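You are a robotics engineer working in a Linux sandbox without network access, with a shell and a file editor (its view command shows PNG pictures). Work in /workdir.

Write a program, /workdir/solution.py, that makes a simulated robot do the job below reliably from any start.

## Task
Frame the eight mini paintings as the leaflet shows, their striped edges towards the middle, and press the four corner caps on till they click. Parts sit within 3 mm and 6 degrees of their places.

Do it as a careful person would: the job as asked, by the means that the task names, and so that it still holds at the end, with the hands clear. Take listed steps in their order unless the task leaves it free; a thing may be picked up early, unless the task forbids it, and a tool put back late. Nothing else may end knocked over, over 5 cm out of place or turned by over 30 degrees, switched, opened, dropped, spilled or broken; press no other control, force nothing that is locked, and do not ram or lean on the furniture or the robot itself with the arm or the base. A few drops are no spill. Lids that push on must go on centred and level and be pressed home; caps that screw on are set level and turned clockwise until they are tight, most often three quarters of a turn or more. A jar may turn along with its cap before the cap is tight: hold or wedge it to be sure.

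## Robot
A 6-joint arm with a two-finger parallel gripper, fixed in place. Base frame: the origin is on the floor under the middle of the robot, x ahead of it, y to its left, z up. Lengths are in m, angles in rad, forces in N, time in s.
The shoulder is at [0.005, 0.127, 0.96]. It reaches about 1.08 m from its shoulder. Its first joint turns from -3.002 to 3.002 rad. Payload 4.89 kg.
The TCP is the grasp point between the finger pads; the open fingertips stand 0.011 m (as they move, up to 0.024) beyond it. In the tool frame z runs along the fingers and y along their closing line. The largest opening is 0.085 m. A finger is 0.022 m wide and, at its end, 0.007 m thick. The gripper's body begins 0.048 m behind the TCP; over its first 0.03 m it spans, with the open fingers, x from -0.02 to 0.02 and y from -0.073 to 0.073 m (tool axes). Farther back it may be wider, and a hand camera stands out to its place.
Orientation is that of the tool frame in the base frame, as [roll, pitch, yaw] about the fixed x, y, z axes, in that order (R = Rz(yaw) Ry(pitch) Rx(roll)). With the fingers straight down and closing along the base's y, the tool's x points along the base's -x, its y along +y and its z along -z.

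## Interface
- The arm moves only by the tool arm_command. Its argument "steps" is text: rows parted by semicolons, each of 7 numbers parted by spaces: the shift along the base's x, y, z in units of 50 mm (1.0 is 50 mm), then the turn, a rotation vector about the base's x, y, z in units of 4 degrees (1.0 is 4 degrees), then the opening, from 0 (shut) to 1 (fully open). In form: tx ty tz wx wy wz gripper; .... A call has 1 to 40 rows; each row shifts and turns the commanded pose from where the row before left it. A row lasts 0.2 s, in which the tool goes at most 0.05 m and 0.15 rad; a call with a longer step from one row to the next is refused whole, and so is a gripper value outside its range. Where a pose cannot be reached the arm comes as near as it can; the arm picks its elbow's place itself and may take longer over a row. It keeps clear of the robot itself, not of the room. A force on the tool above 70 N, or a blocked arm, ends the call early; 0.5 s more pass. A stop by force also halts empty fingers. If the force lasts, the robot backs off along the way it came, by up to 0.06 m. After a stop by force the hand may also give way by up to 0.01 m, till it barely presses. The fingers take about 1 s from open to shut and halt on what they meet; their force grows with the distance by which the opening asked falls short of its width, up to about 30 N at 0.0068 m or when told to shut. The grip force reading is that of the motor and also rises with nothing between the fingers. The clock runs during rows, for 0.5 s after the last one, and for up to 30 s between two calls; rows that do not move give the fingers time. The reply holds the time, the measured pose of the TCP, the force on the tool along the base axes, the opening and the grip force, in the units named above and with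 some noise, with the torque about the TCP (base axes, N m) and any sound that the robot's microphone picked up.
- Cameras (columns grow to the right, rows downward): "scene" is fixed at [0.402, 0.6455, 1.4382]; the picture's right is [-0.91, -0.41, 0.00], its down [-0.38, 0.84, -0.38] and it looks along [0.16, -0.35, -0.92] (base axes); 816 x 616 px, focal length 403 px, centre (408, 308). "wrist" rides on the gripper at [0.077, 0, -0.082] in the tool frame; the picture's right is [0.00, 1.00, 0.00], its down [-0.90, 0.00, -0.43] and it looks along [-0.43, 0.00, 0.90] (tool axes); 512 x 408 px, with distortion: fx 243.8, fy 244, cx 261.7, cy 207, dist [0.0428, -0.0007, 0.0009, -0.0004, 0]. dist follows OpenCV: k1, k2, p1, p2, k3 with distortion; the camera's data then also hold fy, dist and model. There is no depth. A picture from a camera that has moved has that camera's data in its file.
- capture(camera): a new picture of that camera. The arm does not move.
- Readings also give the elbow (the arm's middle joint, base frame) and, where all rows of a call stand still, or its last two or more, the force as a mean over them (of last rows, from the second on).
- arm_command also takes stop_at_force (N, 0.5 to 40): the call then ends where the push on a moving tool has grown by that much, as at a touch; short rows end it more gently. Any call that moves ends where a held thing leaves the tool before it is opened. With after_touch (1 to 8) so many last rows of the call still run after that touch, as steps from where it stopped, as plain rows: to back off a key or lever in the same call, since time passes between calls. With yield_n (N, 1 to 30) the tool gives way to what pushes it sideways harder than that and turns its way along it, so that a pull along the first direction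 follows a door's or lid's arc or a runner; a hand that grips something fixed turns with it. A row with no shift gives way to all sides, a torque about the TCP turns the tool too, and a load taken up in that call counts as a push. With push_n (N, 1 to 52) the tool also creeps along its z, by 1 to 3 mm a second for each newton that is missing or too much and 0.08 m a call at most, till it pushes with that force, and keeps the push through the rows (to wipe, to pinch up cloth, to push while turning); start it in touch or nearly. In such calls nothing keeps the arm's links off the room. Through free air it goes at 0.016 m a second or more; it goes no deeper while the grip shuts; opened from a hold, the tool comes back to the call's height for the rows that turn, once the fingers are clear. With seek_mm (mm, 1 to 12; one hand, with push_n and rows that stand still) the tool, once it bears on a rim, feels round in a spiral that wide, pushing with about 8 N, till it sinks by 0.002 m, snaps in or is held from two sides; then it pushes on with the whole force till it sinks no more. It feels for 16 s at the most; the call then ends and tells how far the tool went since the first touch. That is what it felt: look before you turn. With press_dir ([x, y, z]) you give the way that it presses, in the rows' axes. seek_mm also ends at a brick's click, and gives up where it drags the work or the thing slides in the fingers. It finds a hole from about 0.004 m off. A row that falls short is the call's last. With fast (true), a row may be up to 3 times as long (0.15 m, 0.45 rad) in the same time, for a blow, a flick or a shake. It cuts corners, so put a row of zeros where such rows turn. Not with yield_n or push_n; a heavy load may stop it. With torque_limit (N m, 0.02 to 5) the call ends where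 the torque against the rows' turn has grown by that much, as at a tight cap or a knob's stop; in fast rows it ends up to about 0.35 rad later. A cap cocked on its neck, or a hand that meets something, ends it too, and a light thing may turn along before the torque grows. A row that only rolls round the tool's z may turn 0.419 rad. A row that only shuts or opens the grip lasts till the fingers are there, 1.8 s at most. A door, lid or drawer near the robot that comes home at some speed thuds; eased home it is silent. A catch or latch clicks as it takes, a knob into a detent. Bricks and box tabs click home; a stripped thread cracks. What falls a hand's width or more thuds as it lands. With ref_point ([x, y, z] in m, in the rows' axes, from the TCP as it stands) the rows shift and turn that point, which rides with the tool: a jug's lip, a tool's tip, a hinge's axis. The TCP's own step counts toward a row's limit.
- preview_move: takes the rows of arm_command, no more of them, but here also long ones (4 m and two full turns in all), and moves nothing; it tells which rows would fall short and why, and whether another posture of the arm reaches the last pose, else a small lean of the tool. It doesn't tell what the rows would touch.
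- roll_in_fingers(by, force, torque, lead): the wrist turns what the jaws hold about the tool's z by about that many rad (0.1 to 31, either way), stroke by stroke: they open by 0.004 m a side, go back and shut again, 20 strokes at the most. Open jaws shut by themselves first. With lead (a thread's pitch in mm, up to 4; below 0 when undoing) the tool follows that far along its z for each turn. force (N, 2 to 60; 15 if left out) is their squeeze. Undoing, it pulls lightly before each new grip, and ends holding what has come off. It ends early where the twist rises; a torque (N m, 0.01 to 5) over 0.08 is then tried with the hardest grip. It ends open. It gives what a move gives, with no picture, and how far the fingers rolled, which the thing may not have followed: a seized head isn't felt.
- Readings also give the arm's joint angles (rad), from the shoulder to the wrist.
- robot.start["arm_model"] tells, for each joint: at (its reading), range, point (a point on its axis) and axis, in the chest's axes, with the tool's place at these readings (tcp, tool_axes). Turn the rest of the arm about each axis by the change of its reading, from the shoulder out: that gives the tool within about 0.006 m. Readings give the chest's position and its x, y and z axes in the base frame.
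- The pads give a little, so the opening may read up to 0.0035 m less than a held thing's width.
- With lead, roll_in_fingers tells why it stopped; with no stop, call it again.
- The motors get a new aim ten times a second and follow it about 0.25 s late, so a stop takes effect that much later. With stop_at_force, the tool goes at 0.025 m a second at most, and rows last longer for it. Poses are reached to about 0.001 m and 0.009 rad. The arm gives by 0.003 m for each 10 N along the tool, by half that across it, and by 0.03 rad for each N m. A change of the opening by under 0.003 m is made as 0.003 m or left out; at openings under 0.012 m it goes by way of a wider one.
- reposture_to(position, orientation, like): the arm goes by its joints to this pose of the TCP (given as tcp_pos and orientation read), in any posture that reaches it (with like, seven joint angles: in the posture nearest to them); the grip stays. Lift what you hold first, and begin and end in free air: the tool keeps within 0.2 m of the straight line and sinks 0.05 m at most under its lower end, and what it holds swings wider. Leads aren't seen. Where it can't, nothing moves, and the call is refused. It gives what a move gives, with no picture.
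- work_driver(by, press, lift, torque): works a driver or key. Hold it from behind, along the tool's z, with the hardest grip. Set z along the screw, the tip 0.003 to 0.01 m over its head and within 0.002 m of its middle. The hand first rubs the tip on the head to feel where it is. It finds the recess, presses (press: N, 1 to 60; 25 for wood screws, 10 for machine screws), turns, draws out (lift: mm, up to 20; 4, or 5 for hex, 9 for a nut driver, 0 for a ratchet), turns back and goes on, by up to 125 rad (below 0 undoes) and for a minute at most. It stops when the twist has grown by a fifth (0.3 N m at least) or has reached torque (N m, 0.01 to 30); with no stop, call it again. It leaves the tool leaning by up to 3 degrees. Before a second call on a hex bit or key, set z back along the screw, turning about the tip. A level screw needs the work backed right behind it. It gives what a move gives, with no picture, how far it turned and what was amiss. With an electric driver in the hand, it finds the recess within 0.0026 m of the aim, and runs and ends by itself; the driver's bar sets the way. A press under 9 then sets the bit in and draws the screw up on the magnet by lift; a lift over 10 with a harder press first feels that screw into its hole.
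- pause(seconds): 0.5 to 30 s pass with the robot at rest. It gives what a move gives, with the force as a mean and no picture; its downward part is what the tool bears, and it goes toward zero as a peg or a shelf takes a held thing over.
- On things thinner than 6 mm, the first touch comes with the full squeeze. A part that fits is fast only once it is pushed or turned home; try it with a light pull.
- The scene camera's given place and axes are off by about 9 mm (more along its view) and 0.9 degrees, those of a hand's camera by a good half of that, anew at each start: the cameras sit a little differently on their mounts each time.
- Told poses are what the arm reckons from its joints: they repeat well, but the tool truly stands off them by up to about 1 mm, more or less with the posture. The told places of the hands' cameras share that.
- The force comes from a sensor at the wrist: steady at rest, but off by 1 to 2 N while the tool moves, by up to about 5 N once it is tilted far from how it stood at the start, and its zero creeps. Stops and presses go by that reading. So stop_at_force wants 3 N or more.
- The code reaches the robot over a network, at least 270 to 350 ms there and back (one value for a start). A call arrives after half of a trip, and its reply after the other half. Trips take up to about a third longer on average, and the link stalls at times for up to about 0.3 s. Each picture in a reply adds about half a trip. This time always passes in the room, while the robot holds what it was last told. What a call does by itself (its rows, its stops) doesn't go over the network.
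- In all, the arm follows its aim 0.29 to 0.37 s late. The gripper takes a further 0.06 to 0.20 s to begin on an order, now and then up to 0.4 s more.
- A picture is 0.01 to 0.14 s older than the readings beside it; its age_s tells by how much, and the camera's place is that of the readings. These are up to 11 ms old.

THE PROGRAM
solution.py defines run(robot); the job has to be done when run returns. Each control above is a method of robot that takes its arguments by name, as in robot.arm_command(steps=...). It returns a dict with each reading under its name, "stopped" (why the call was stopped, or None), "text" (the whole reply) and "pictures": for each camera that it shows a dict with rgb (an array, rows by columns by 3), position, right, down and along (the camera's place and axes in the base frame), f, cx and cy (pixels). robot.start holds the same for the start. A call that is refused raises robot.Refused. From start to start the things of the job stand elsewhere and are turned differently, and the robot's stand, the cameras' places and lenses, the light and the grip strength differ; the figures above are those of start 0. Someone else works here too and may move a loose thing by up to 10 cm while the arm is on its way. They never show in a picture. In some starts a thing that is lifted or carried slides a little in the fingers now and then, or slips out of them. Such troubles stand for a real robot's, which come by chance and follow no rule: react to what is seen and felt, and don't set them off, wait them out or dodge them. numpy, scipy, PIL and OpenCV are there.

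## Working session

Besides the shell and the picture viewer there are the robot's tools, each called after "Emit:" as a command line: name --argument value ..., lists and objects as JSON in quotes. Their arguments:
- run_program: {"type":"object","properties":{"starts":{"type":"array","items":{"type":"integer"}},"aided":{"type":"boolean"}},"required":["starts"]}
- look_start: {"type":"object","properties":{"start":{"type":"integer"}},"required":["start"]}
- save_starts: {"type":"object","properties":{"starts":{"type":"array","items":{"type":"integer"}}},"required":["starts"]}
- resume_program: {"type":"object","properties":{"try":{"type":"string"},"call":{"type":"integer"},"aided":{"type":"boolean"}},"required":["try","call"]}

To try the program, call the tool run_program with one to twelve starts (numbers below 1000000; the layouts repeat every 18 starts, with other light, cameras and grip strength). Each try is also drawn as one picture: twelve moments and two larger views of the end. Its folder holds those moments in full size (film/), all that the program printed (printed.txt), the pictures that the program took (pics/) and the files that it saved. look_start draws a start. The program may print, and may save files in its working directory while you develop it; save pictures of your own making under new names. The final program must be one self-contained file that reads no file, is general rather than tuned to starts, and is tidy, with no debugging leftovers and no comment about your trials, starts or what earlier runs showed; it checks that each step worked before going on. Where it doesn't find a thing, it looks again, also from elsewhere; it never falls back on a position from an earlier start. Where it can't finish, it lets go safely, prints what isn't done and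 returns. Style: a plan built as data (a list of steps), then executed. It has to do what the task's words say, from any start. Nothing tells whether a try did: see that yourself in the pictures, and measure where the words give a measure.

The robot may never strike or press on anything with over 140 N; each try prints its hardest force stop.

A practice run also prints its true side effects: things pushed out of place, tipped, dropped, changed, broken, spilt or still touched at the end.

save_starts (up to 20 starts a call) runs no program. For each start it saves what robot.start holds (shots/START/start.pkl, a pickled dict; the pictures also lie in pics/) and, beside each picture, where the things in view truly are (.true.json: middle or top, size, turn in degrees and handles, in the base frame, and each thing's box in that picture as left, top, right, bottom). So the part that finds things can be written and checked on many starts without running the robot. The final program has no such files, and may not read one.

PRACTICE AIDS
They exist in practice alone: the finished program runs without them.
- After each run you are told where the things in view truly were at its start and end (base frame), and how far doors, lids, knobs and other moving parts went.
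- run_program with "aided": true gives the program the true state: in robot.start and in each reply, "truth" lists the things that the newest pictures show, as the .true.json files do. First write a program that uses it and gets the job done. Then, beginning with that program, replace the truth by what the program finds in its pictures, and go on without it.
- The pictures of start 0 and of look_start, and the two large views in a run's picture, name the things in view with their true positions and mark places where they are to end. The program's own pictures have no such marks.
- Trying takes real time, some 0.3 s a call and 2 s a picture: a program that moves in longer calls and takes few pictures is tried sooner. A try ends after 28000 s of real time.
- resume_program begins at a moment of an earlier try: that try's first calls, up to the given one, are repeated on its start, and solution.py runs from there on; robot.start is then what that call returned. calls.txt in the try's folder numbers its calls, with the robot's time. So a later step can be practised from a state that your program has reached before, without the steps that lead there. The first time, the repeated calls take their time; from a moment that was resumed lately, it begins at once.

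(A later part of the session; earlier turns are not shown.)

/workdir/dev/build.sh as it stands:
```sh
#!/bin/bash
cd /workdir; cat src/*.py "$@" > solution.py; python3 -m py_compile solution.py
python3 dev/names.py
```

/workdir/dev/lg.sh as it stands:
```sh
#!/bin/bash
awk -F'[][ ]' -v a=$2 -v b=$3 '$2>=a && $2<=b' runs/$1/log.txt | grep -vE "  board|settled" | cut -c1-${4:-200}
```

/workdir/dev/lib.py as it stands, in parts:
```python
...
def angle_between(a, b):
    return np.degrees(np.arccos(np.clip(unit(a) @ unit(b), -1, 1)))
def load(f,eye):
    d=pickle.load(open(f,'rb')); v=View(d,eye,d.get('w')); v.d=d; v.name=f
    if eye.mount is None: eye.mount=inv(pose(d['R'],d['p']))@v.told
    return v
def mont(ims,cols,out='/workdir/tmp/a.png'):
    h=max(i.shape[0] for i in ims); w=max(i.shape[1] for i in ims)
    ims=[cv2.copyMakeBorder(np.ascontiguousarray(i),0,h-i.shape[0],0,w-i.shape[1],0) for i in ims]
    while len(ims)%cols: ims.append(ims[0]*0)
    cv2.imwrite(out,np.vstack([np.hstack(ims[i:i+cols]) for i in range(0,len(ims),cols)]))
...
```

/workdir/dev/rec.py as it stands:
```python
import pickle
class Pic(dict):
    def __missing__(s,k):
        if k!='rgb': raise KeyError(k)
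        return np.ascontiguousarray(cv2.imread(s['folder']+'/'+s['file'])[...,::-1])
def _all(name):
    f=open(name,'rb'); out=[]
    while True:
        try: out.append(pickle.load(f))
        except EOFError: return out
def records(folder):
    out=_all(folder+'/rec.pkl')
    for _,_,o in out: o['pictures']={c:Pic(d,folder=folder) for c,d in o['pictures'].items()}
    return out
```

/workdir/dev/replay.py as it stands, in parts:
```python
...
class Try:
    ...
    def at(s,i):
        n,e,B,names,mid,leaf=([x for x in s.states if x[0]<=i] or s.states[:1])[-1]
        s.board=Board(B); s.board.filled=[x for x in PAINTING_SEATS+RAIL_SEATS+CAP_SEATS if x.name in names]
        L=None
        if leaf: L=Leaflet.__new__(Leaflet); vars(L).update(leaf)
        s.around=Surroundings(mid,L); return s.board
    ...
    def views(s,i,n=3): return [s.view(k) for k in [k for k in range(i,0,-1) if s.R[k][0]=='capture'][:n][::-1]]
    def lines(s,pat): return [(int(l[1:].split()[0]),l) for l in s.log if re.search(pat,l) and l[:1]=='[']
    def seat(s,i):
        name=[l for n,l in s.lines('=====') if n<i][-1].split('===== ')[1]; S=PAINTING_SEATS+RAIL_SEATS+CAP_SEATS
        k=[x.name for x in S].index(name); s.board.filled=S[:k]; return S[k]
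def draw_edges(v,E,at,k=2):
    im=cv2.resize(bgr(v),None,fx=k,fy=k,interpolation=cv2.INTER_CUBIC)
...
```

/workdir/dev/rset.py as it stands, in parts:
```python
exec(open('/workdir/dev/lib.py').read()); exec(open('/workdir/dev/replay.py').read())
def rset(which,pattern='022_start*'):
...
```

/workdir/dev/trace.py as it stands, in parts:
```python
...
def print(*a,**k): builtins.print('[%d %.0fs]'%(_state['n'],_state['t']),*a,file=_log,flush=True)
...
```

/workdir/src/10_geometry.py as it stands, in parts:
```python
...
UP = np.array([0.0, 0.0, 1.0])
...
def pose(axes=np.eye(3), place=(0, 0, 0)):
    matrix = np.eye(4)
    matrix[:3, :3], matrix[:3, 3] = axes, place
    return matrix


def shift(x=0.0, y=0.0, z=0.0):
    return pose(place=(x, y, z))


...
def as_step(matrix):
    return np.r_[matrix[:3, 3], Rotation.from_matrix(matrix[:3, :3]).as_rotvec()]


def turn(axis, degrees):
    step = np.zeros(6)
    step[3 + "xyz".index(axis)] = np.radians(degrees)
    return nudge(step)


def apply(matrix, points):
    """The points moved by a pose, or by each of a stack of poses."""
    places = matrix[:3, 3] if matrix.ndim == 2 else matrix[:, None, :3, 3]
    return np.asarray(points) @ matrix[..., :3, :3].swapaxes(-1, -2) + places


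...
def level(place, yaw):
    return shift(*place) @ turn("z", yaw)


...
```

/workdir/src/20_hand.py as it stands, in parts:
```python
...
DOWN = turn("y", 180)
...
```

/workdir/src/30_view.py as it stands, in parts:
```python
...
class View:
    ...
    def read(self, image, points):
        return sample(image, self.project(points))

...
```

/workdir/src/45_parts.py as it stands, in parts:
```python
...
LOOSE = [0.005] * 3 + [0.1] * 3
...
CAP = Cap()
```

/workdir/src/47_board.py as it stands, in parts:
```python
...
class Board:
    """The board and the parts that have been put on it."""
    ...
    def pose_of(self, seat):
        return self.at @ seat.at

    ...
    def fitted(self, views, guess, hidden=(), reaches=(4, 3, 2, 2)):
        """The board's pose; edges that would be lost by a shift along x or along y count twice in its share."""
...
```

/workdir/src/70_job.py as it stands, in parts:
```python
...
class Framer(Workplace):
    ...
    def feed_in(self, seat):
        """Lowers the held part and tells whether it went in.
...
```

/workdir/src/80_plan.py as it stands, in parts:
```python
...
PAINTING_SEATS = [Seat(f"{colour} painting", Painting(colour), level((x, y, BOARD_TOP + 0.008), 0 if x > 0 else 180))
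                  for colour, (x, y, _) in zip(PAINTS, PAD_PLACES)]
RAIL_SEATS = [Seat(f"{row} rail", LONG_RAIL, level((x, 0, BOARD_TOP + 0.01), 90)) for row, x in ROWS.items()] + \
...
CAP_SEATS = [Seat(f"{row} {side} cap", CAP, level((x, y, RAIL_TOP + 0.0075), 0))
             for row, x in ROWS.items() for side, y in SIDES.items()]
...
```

View /workdir/tmp/a.png

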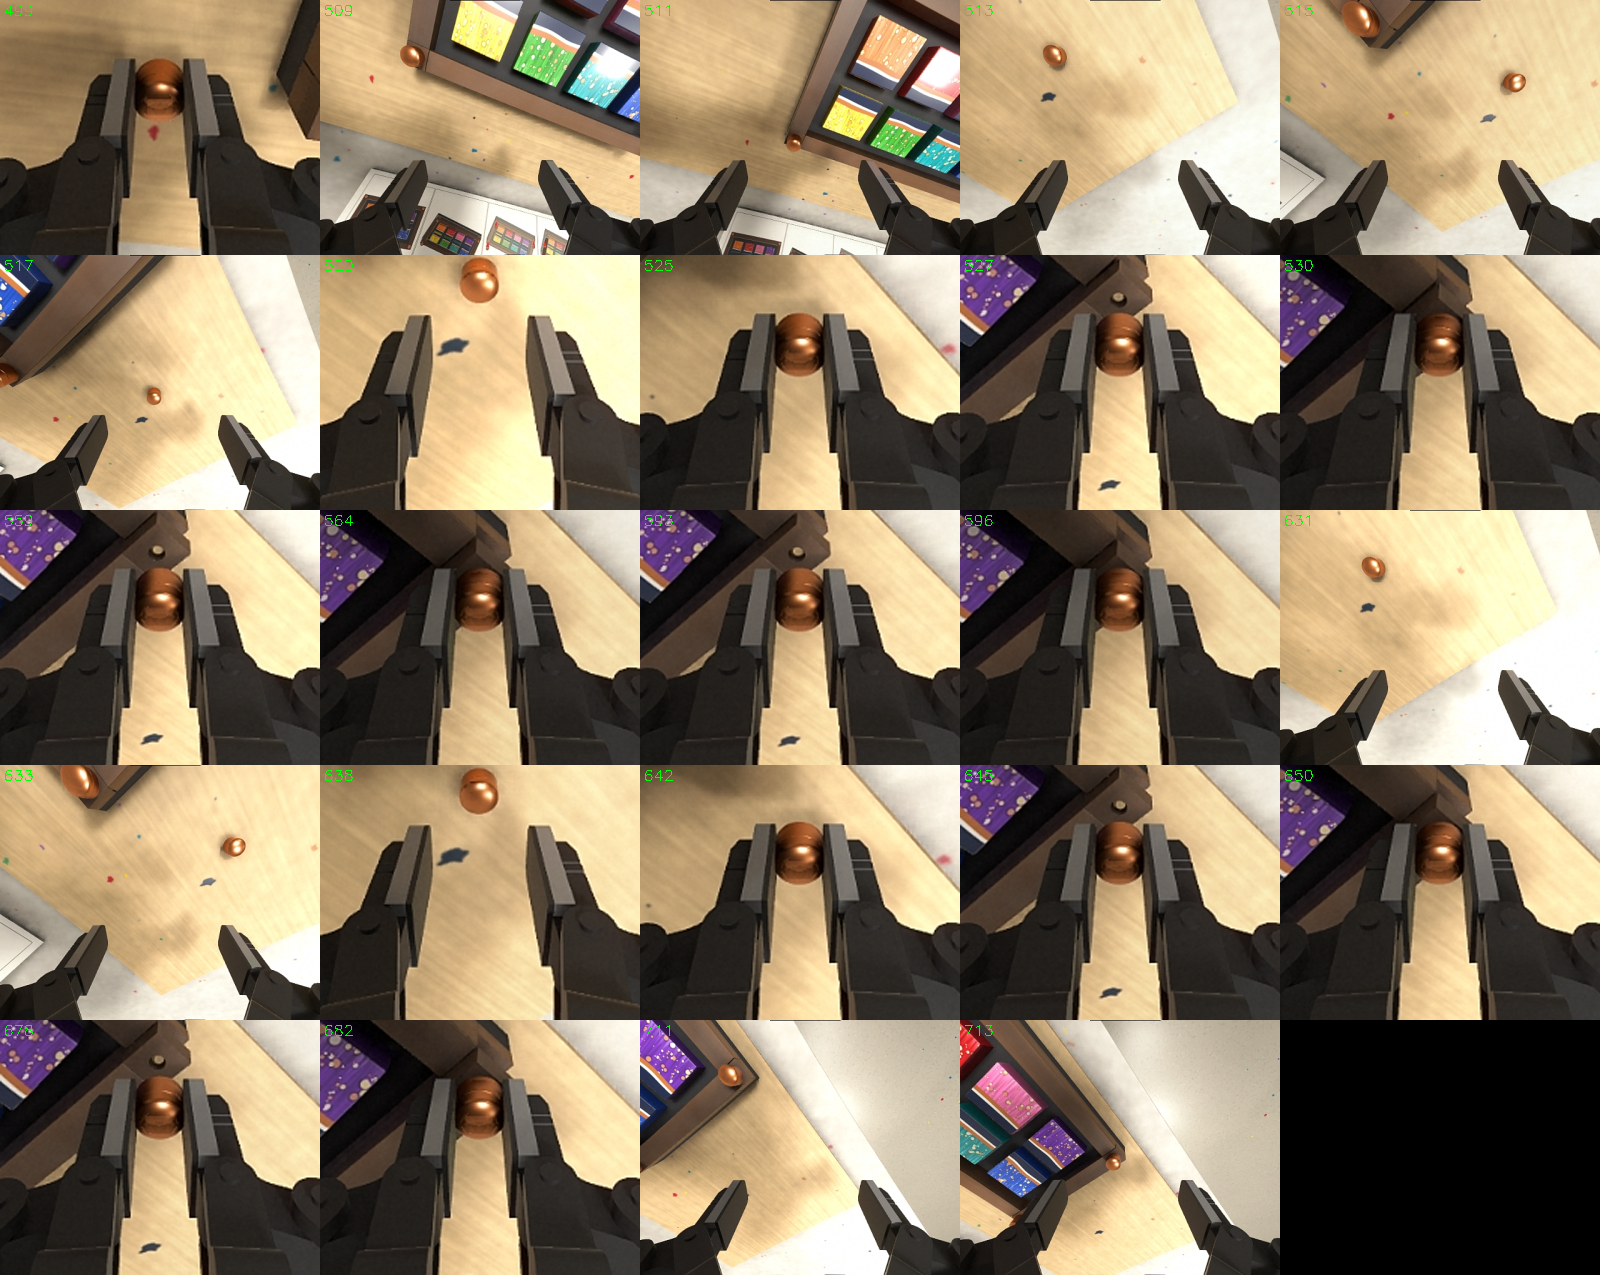

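```bash
cd /workdir && python3 - <<'EOF'
exec(open('dev/lib.py').read()); exec(open('dev/replay.py').read())
import json
T=Try('028_start72'); mount=T.eye.mount
np.set_printoptions(precision=4)
def tool(n):
    d=json.load(open(f'runs/027_start72/pics/{n}_wrist.json')); A=np.column_stack([d['right'],d['down'],d['along']])
    return pose(Rotation.from_matrix(A).as_matrix(),d['position'])@inv(mount)
for n in (520,525,527,530,559,564,593,596,638,642,645,650,678,682):
    t=tool(n); print(n,t[:3,3],apply(t,UP*0.019),'tilt %.1f'%angle_between(t[:3,2],-UP))
i=T.lines('===== near left cap')[0][0]; T.at(i+30); print(T.board.pose_of(CAP_SEATS[2])[:3,3]); print(i)
EOF
awk '/===== near left cap/{p=1} /===== near right cap/{p=0} p' runs/028_start72/log.txt | cut -c1-200
```

```text
520 [0.5511 0.6102 0.8202] [0.5511 0.6103 0.8012] tilt 0.2
525 [0.4534 0.5711 0.8034] [0.4532 0.5711 0.7844] tilt 0.4
527 [0.4508 0.5065 0.8454] [0.4508 0.5064 0.8264] tilt 0.1
530 [0.4509 0.5066 0.8236] [0.4509 0.5065 0.8046] tilt 0.1
559 [0.4507 0.5068 0.8464] [0.4507 0.5068 0.8274] tilt 0.2
564 [0.4512 0.5069 0.8232] [0.4511 0.507  0.8042] tilt 0.2
593 [0.451  0.5064 0.8458] [0.4509 0.5064 0.8268] tilt 0.4
596 [0.4502 0.5059 0.8234] [0.4503 0.506  0.8044] tilt 0.5
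638 [0.5515 0.6107 0.82  ] [0.5515 0.6108 0.801 ] tilt 0.1
642 [0.4517 0.5714 0.8038] [0.4516 0.5715 0.7848] tilt 0.3
645 [0.4508 0.5056 0.8471] [0.4509 0.5056 0.8281] tilt 0.3
650 [0.4504 0.5063 0.8247] [0.4503 0.5063 0.8057] tilt 0.3
678 [0.4504 0.506  0.8475] [0.4504 0.506  0.8285] tilt 0.1
682 [0.4506 0.5061 0.8245] [0.4506 0.5061 0.8055] tilt 0.1
[0.4502 0.5059 0.7943]
518
[518 1090s] ===== near left cap
[518 1090s]  examine corner cap (0.5510 0.6090 0.7588 yaw 0.0 tilt 0.0)
[524 1100s]   measure corner cap (0.5511 0.6105 0.7556 yaw 0.0 tilt 0.0) share 0.93 
[524 1100s]   move final True cost 0.0/0.1 lean 0 tcp [ 0.  -0.  19.2] slack 16 roll -4/-3 tooltilt 0/0 goal (0.4506 0.5061 0.7943 yaw 43.5 tilt 0.0) cpu 1.9
[529 1113s]   picked; precheck 0.2 mm share 0.96 w 0.0168
[531 1116s]   in hand [-0.   -0.   -0.29] [0. 0. 0.] share 0.87 prior 0.81 toolx [-0.68 -0.74] 
[531 1116s]   board [-0.66 -0.4   0.  ] mm [ 0.    0.   -0.12] deg share 1.23 1
[533 1118s]   in hand [0.   0.   0.48] [-0.  0.  0.] share 0.88 prior 0.82 toolx [-0.73 -0.69] 
[537 1125s]   settled after 4 [ 0.19 -0.6  -0.55] mm [ 0.02 -0.   -0.2 ] deg
[538 1128s]     {'stop_at_force': 4.5} [0.4507, 0.5057, 0.8147] F [1.1, -0.2, 1.5] T [0.04, 0.11, 0.02] w 0.0168 stopped in row 10: the force on the tool c  
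[539 1128s]   in hand [ 0.   -0.   -0.38] [-0. -0.  0.] share 0.90 prior 0.74 toolx [-0.72 -0.69] 
[539 1128s]   fed True calls 2 [0.5  0.92]
[539 1128s]   let go at [-83.81 149.53  46.42]
[546 1140s]   board [0.43 0.34 0.  ] mm [0.   0.   0.23] deg share 1.07 2
[546 1140s]   sits near left cap True [ 0.36 -0.51  0.59] mm [ 0.93 -3.32  2.37] deg share 0.89 True
[549 1147s]     {'stop_at_force': 4} [0.4505, 0.5065, 0.8272] F [0.8, -0.6, 2.2] T [0.07, 0.06, 0.01] w 0.0 stopped in row 8: the force on the tool ch  
[550 1149s]     {'push_n': 18} [0.4508, 0.5067, 0.826] F [-1.9, -0.3, 16.4] T [0.02, 0.14, 0.04] w 0.0 None snap [-1.26, -0.92, 14.75]
```

```bash
cd /workdir && cat > dev/capfeel.py <<'EOF'

def _feel(s):
    arm=s.arm; seat=CAP_SEATS[2]
    s.board=Board(level((0.5314,0.3543,0.7488),-1.1)); s.board.at=shift(*(np.array([0.4509,0.5066])-s.board.pose_of(seat)[:2,3]))@s.board.at
    s.board.filled=PAINTING_SEATS+RAIL_SEATS; s.around.middle=s.board.at[:3,3].copy()
    arm.held,arm.opening=CAP,0.0; arm.in_hand=shift(z=0.019)@DOWN
    print('tool',arm.tool[:3,3]*1000)
    s.check_load=lambda v:None
    s.feed_in(seat)
    raise SystemExit
def build_plan(): return [('d',_feel,())]
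_run2=run
def run(robot):
    try: _run2(robot)
    except SystemExit: pass
EOF
dev/build.sh dev/trace.py dev/capfeel.py; grep -h -B1 -A0 "  fed" runs/02[3-8]*/log.txt | grep fed | awk '{print $4,$6}' | sort | uniq -c | sort -k3 -n | tr '\n' ';'; for f in runs/02[0-8]*/log.txt; do awk -v f=$f '/=====/{n=$0} /  fed/{if(n~/cap/ && $6>3) print f,n,$4,$6}' $f; done
```

```text
unused ['extra']
    218 True 1;     22 True 2;     20 True 3;      3 True 4;     10 True 5;      5 True 6;      3 True 7;      4 True 9;      1 True 12;      1 True 13;      1 True 26;      1 False 27;runs/025_start52/log.txt [413 821s] ===== far left cap True 7
runs/025_start53/log.txt [380 730s] ===== far left cap True 5
runs/026_start55/log.txt [429 845s] ===== far left cap True 5
runs/026_start55/log.txt [467 918s] ===== far right cap True 6
runs/026_start59/log.txt [386 763s] ===== far left cap True 5
runs/026_start61/log.txt [427 858s] ===== far right cap True 5
runs/026_start61/log.txt [492 976s] ===== near right cap True 5
runs/026_start62/log.txt [394 797s] ===== far left cap True 6
runs/026_start63/log.txt [682 1415s] ===== near left cap True 9
```

Emit:
resume_program --try "027_start72" --call 477

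```text
start 72: the program ran to its end; ended at 1133 s after 28 calls; force stops 0; side effects: mo cap1 is still touched; picture: runs/031_start72/film.png
truly, at the start (base frame, m): backing board middle [0.531, 0.354, 0.772], turned -91.0 degrees; mini painting middle [0.629, 0.083, 0.757], turned -23.0 degrees; mini painting middle [0.564, 0.688, 0.757], turned 89.0 degrees; mini painting middle [0.479, 0.577, 0.757], turned 134.0 degrees; mini painting middle [0.567, -0.005, 0.757], turned 4.0 degrees; mini painting middle [0.49, 0.066, 0.757], turned 177.0 degrees; mini painting middle [0.756, 0.718, 0.757], turned 146.0 degrees; mini painting middle [0.408, 0.111, 0.756], turned 116.0 degrees; mini painting middle [0.654, 0.773, 0.754], turned 4.0 degrees; long frame rail middle [0.668, 0.351, 0.759], turned -91.0 degrees; short frame rail middle [0.701, 0.626, 0.759], turned 168.0 degrees; long frame rail middle [0.72, 0.349, 0.759], turned -91.0 degrees; short frame rail middle [0.704, 0.055, 0.759], turned -91.0 degrees; corner cap middle [0.647, 0.562, 0.756], turned -51.0 degrees; corner cap middle [0.551, 0.61, 0.756], turned 141.0 degrees; corner cap middle [0.63, -0.052, 0.756], turned 137.0 degrees
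truly, at the end (base frame, m): backing board middle [0.531, 0.354, 0.772], turned -91.0 degrees; mini painting middle [0.567, 0.453, 0.775], turned -92.0 degrees; mini painting middle [0.566, 0.387, 0.775], turned -92.0 degrees; mini painting middle [0.501, 0.454, 0.775], turned -90.0 degrees; mini painting middle [0.5, 0.389, 0.775], turned -92.0 degrees; long frame rail middle [0.615, 0.352, 0.777], turned -91.0 degrees; short frame rail middle [0.535, 0.504, 0.782], turned 179.0 degrees; long frame rail middle [0.448, 0.356, 0.777], turned -91.0 degrees; corner cap middle [0.619, 0.502, 0.795], turned -53.0 degrees; corner cap middle [0.45, 0.504, 0.805], turned 143.0 degrees; framing board middle [0.586, 0.353, 0.744], turned -91.0 degrees
```

```bash
cd /workdir && d=$(ls -d runs/031*); echo $d; cut -c1-200 $d/log.txt
```

```text
runs/031_start72
[1 0s] tool [450.9 506.7 827.1]
[2 1082s]     {'stop_at_force': 4.5} [0.4513, 0.5069, 0.8233] F [1.2, 0.0, 2.2] T [0.04, 0.1, 0.01] w 0.0168 stopped in row 6: the force on the tool ch  
[4 1085s]     {'push_n': 6, 'yield_n': 1} [0.4512, 0.5065, 0.8232] F [0.5, -1.2, 6.0] T [0.07, 0.15, 0.01] w 0.0168 None  [0.42, -0.49, 5.21]
[5 1087s]     {'push_n': 4} [0.451, 0.5074, 0.8232] F [1.9, -1.4, 4.0] T [-0.01, 0.04, -0.01] w 0.0168 None  
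[6 1089s]     {'push_n': 6, 'yield_n': 1} [0.4508, 0.5072, 0.8235] F [0.4, -1.4, 6.4] T [0.04, 0.11, 0.0] w 0.0168 None  [0.98, -1.46, 5.4]
[7 1090s]     {'push_n': 4} [0.4491, 0.5069, 0.8233] F [2.3, -0.2, 3.8] T [0.09, 0.02, -0.02] w 0.0168 None  
[8 1092s]     {'push_n': 6, 'yield_n': 1} [0.4492, 0.507, 0.8233] F [0.6, -1.2, 5.9] T [0.1, 0.09, -0.01] w 0.0168 None  [1.0, -0.86, 5.69]
[9 1094s]     {'push_n': 4} [0.4511, 0.5083, 0.8235] F [-1.2, -0.8, 4.1] T [0.03, 0.13, 0.02] w 0.0168 None  
[10 1096s]     {'push_n': 6, 'yield_n': 1} [0.4511, 0.5084, 0.8235] F [-0.2, -1.0, 6.3] T [-0.01, 0.07, 0.0] w 0.0168 None  [-0.25, -1.03, 5.52]
[11 1098s]     {'push_n': 4} [0.4523, 0.5067, 0.8233] F [-0.2, 1.4, 4.3] T [0.1, 0.13, -0.01] w 0.0168 None  
[12 1100s]     {'push_n': 6, 'yield_n': 1} [0.4524, 0.5067, 0.8233] F [0.1, -0.9, 6.7] T [0.04, 0.11, 0.02] w 0.0168 None  [0.03, -0.33, 5.66]
[13 1102s]     {'push_n': 4} [0.452, 0.505, 0.823] F [1.1, 1.6, 4.1] T [0.1, 0.1, -0.02] w 0.0168 None  
[14 1104s]     {'push_n': 6, 'yield_n': 1} [0.452, 0.505, 0.823] F [0.7, -0.7, 6.5] T [0.06, 0.16, 0.0] w 0.0168 None  [0.79, -0.35, 5.72]
[15 1105s]     {'push_n': 4} [0.45, 0.5048, 0.8235] F [2.3, 0.6, 4.0] T [0.12, 0.09, -0.03] w 0.0168 None  
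[16 1107s]     {'push_n': 6, 'yield_n': 1} [0.45, 0.5049, 0.8234] F [0.8, -1.0, 6.3] T [0.13, 0.14, -0.01] w 0.0168 None  [0.98, -0.7, 5.73]
[17 1110s]     {'push_n': 4} [0.4491, 0.5089, 0.8234] F [1.3, -2.6, 4.4] T [0.04, 0.09, 0.01] w 0.0168 None  
[18 1112s]     {'push_n': 6, 'yield_n': 1} [0.4491, 0.5089, 0.8234] F [0.1, -1.5, 6.4] T [0.06, 0.1, 0.01] w 0.0168 None  [0.6, -1.96, 5.59]
[19 1114s]     {'push_n': 4} [0.4481, 0.5075, 0.8237] F [1.6, 0.8, 3.9] T [0.06, 0.03, -0.01] w 0.0168 None  
[20 1116s]     {'push_n': 6, 'yield_n': 1} [0.448, 0.5075, 0.8236] F [0.7, -1.0, 6.4] T [0.07, 0.13, 0.02] w 0.0168 None  [0.89, -0.51, 5.73]
[21 1118s]     {'push_n': 4} [0.4521, 0.5093, 0.8233] F [-1.2, -0.6, 4.1] T [0.02, 0.13, 0.01] w 0.0168 None  
[22 1120s]     {'push_n': 6, 'yield_n': 1} [0.4522, 0.5094, 0.8232] F [-0.7, -0.7, 6.3] T [0.01, 0.13, 0.01] w 0.0168 None  [-0.78, -0.65, 5.43]
[23 1122s]     {'push_n': 4} [0.4533, 0.507, 0.8232] F [-0.7, 1.3, 3.7] T [0.09, 0.12, -0.02] w 0.0168 None  
[24 1124s]     {'push_n': 6, 'yield_n': 1} [0.4533, 0.507, 0.8232] F [-0.2, -0.3, 6.3] T [0.04, 0.13, -0.01] w 0.0168 None  [-0.42, 0.02, 5.63]
[25 1126s]     {'push_n': 4} [0.4529, 0.504, 0.8233] F [1.0, 1.8, 4.0] T [0.1, 0.1, -0.02] w 0.0168 None  
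[26 1128s]     {'push_n': 6, 'yield_n': 1} [0.4529, 0.504, 0.8233] F [0.2, -0.2, 6.5] T [0.06, 0.12, -0.01] w 0.0168 None  [0.36, 0.32, 5.7]
[27 1131s]     {'push_n': 4} [0.45, 0.504, 0.8236] F [2.8, -0.6, 4.0] T [0.07, 0.09, 0.0] w 0.0168 None  
[28 1133s]     {'push_n': 6, 'yield_n': 1} [0.4498, 0.5041, 0.8236] F [1.0, -0.7, 6.4] T [0.05, 0.17, 0.0] w 0.0168 None  [1.3, -0.61, 5.66]
[28 1133s]   fed False calls 27 [ 2.7 10.3]
```

```bash
cd /workdir && cat > tmp/seatcheck.py <<'EOF'
exec(open('/workdir/dev/lib.py').read()); exec(open('/workdir/dev/replay.py').read())
import json
def hyps(kind):
    if isinstance(kind,Rail):
        return [turn('z',w)@shift(z=h/2)@turn('y',np.degrees(h/(kind.size[0]-0.02))) for w in (0,180) for h in (0.01,0.02)]
    return [turn('z',w)@shift(z=0.006)@turn('y',14)@turn('z',-w) for w in (0,90,180,270)]+[shift(z=0.01)]
def judge(name,seat,at,views):
    kind=seat.kind; out=[]
    for h in [np.eye(4)]+hyps(kind):
        f=kind.fitted(views,at@h,LOOSE,(4,3,2,2)); m=as_step(inv(at)@f.at)
        out.append((f.share,1000*max(norm(m[:3]),norm(m[4:])*(kind.size[0]/2-0.01))))
    off=max([s for s,w in out if w>=2.5],default=0); on=max([s for s,w in out if w<2.5],default=0)
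    print(name,seat.name.replace(' ','_'),'first %.2f %.1f'%out[0],'on %.2f off %.2f margin %.2f'%(on,off,on-off),flush=True)
S={s.name:s for s in PAINTING_SEATS+RAIL_SEATS}
for folder in sys.argv[1:]:
    T=Try(os.path.basename(folder))
    for i,l in T.lines(r'sits .* (rail|painting)'):
        seat=S[' '.join(l.split('sits ')[1].split()[:2])]
        later=[x for x in T.states if x[0]>=i]; B=(later[0] if later else T.states[-1])[2]
        if later: judge(f'{folder[5:]} {i} {"True" in l.split("[")[1]}',seat,B@seat.at,T.views(i,2))
EOF
python3 tmp/seatcheck.py runs/025* runs/028* > tmp/sc1.txt & python3 tmp/seatcheck.py runs/026* > tmp/sc2.txt; wait; cat tmp/sc1.txt tmp/sc2.txt > tmp/sc.txt; wc -l tmp/sc.txt; grep rail tmp/sc.txt | sort -k13 -n | head -24; grep painting tmp/sc.txt | sort -k13 -n | head -10;  grep "True" tmp/sc.txt | sort -k6 -n | head -8; grep "True" tmp/sc.txt | sort -k7 -n | tail -5
```

```text
203 tmp/sc.txt
026_start63 455 False right_rail first 0.59 2.5 on 0.00 off 0.86 margin -0.86
026_start63 493 False right_rail first 0.56 2.7 on 0.00 off 0.86 margin -0.86
026_start63 473 False right_rail first 0.56 3.3 on 0.00 off 0.84 margin -0.84
025_start52 343 False left_rail first 0.38 3.9 on 0.00 off 0.82 margin -0.82
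026_start63 469 False right_rail first 0.63 2.6 on 0.00 off 0.82 margin -0.82
026_start63 451 False right_rail first 0.63 3.8 on 0.00 off 0.79 margin -0.79
025_start52 361 True left_rail first 0.33 2.1 on 0.33 off 0.78 margin -0.44
025_start52 337 False left_rail first 0.37 2.2 on 0.37 off 0.78 margin -0.41
026_start62 348 True left_rail first 0.37 2.1 on 0.37 off 0.78 margin -0.41
026_start55 338 False left_rail first 0.43 0.9 on 0.43 off 0.72 margin -0.29
026_start63 489 False right_rail first 0.47 1.3 on 0.47 off 0.75 margin -0.28
026_start55 409 True right_rail first 0.57 2.2 on 0.57 off 0.79 margin -0.23
026_start55 342 True left_rail first 0.53 1.9 on 0.53 off 0.73 margin -0.20
026_start63 538 True right_rail first 0.62 1.9 on 0.62 off 0.83 margin -0.20
025_start53 307 True near_rail first 0.80 0.2 on 0.80 off 0.79 margin 0.01
026_start59 315 True near_rail first 0.77 0.4 on 0.77 off 0.76 margin 0.02
025_start56 331 True near_rail first 0.70 0.4 on 0.70 off 0.59 margin 0.11
025_start50 517 True right_rail first 0.73 0.5 on 0.73 off 0.61 margin 0.12
025_start50 461 True left_rail first 0.73 0.4 on 0.73 off 0.60 margin 0.13
026_start59 339 True left_rail first 0.67 0.4 on 0.67 off 0.54 margin 0.13
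026_start61 323 True near_rail first 0.75 0.7 on 0.75 off 0.62 margin 0.13
026_start61 378 True right_rail first 0.72 0.3 on 0.72 off 0.59 margin 0.13
025_start51 363 True right_rail first 0.73 0.4 on 0.73 off 0.58 margin 0.14
025_start56 390 True right_rail first 0.69 0.5 on 0.69 off 0.56 margin 0.14
025_start57 183 False purple_painting first 0.00 0.4 on 0.00 off 0.30 margin -0.30
025_start57 187 False purple_painting first 0.08 5.8 on 0.00 off 0.23 margin -0.23
025_start52 113 True green_painting first 0.89 1.2 on 0.89 off 0.80 margin 0.09
026_start58 91 True teal_painting first 0.90 1.1 on 0.90 off 0.80 margin 0.10
026_start63 259 True orange_painting first 0.87 0.4 on 0.87 off 0.77 margin 0.10
026_start59 137 True yellow_painting first 0.95 1.4 on 0.95 off 0.84 margin 0.11
026_start55 200 True red_painting first 0.88 0.5 on 0.88 off 0.75 margin 0.13
025_start56 122 True teal_painting first 0.87 0.6 on 0.89 off 0.75 margin 0.14
026_start61 229 True orange_painting first 0.92 0.6 on 0.92 off 0.78 margin 0.14
026_start55 154 True purple_painting first 0.73 0.8 on 0.73 off 0.59 margin 0.15
025_start52 361 True left_rail first 0.33 2.1 on 0.33 off 0.78 margin -0.44
026_start62 348 True left_rail first 0.37 2.1 on 0.37 off 0.78 margin -0.41
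026_start55 342 True left_rail first 0.53 1.9 on 0.53 off 0.73 margin -0.20
026_start55 409 True right_rail first 0.57 2.2 on 0.57 off 0.79 margin -0.23
026_start63 538 True right_rail first 0.62 1.9 on 0.62 off 0.83 margin -0.20
025_start56 363 True left_rail first 0.67 0.5 on 0.67 off 0.51 margin 0.16
026_start59 339 True left_rail first 0.67 0.4 on 0.67 off 0.54 margin 0.13
025_start57 389 True left_rail first 0.68 0.4 on 0.68 off 0.52 margin 0.16
026_start55 342 True left_rail first 0.53 1.9 on 0.53 off 0.73 margin -0.20
026_start63 538 True right_rail first 0.62 1.9 on 0.62 off 0.83 margin -0.20
025_start52 361 True left_rail first 0.33 2.1 on 0.33 off 0.78 margin -0.44
026_start62 348 True left_rail first 0.37 2.1 on 0.37 off 0.78 margin -0.41
026_start55 409 True right_rail first 0.57 2.2 on 0.57 off 0.79 margin -0.23
```

```bash
cd /workdir && python3 - <<'EOF'
exec(open('dev/lib.py').read())
caps=[int(l.split()[0]) for l in open('runs/027_start72/calls.txt') if 'capture' in l]
files=sorted(glob.glob('runs/027_start72/pics/*.png'))[2:]
print(len(caps),len(files))
ims=[]
for c,f in zip(caps,files):
    if 305<=c<=362:
        im=cv2.resize(cv2.imread(f),(384,306),interpolation=cv2.INTER_AREA); cv2.putText(im,f'{c} {f[-13:-10]}',(3,15),0,.5,(0,255,0),1); ims.append(im)
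mont(ims,4)
EOF
dev/lg.sh 026_start63 425 456 | cut -c1-200
```

```text
188 188
[427 905s]   measure short rail (0.8848 0.0540 0.7587 yaw -88.9 tilt 0.0) share 0.89 
[427 905s]   move final True cost 0.9/1.0 lean 0 tcp [ 0.    0.   18.02] slack 16 roll 83/4 tooltilt 0/0 goal (0.6839 0.1716 0.7770 yaw -0.8 tilt 0.0) cpu 0.1
[432 919s]   picked; precheck 0.6 mm share 0.94 w 0.0200
[434 923s]   in hand [-0.07 -0.23 -1.02] [-0.01 -0.04  0.32] share 0.79 prior 0.49 toolx [-1.   -0.02] 
[436 925s]   in hand [ 0.09  0.37 -0.02] [ 0.02  0.02 -0.02] share 0.81 prior 0.63 toolx [-1.    0.01] 
[439 932s]     {'stop_at_force': 4.5} [0.6855, 0.1712, 0.8038] F [-0.5, -0.2, 0.3] T [0.05, -0.05, -0.04] w 0.02 stopped in row 12: the force on the tool c  
[440 932s]   in hand [-0.31 -0.31 -0.13] [-0.02  0.3   0.  ] share 0.84 prior 0.64 toolx [-1.    0.01] 
[441 935s]     {'push_n': 6, 'yield_n': 1} [0.6858, 0.1712, 0.8031] F [-1.3, 0.0, 4.2] T [-0.03, -0.18, -0.02] w 0.02 None  [-1.26, -0.16, 3.6]
[442 937s]     {'push_n': 6, 'yield_n': 1} [0.6856, 0.1709, 0.8013] F [0.9, 0.0, 3.9] T [0.08, -0.22, 0.03] w 0.02 None  [-0.89, -0.22, 4.25]
[443 938s]     {'push_n': 6, 'yield_n': 1} [0.6853, 0.1709, 0.8002] F [0.0, 0.4, 3.8] T [0.09, -0.35, 0.02] w 0.02 None  [0.39, 0.32, 3.76]
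[444 940s]     {'push_n': 6, 'yield_n': 1} [0.6852, 0.1713, 0.7997] F [0.9, -0.8, 4.0] T [0.06, -0.2, -0.04] w 0.02 None  [-0.69, -0.4, 4.44]
[444 940s]   fed True calls 6 [0.62 6.72]
[444 940s]   let go at [   0.52 -150.18   34.02]
[451 955s]   sits right rail False [ 1.25 -0.89  3.03] mm [ 1.05 -0.7  -0.47] deg share 0.62 True
[455 960s]   sits right rail False [ 0.63  0.13 -0.65] mm [1.6  1.58 0.67] deg share 0.59 True
[455 960s]  examine short rail (0.6853 0.1714 0.7770 yaw -0.7 tilt 0.0)
```

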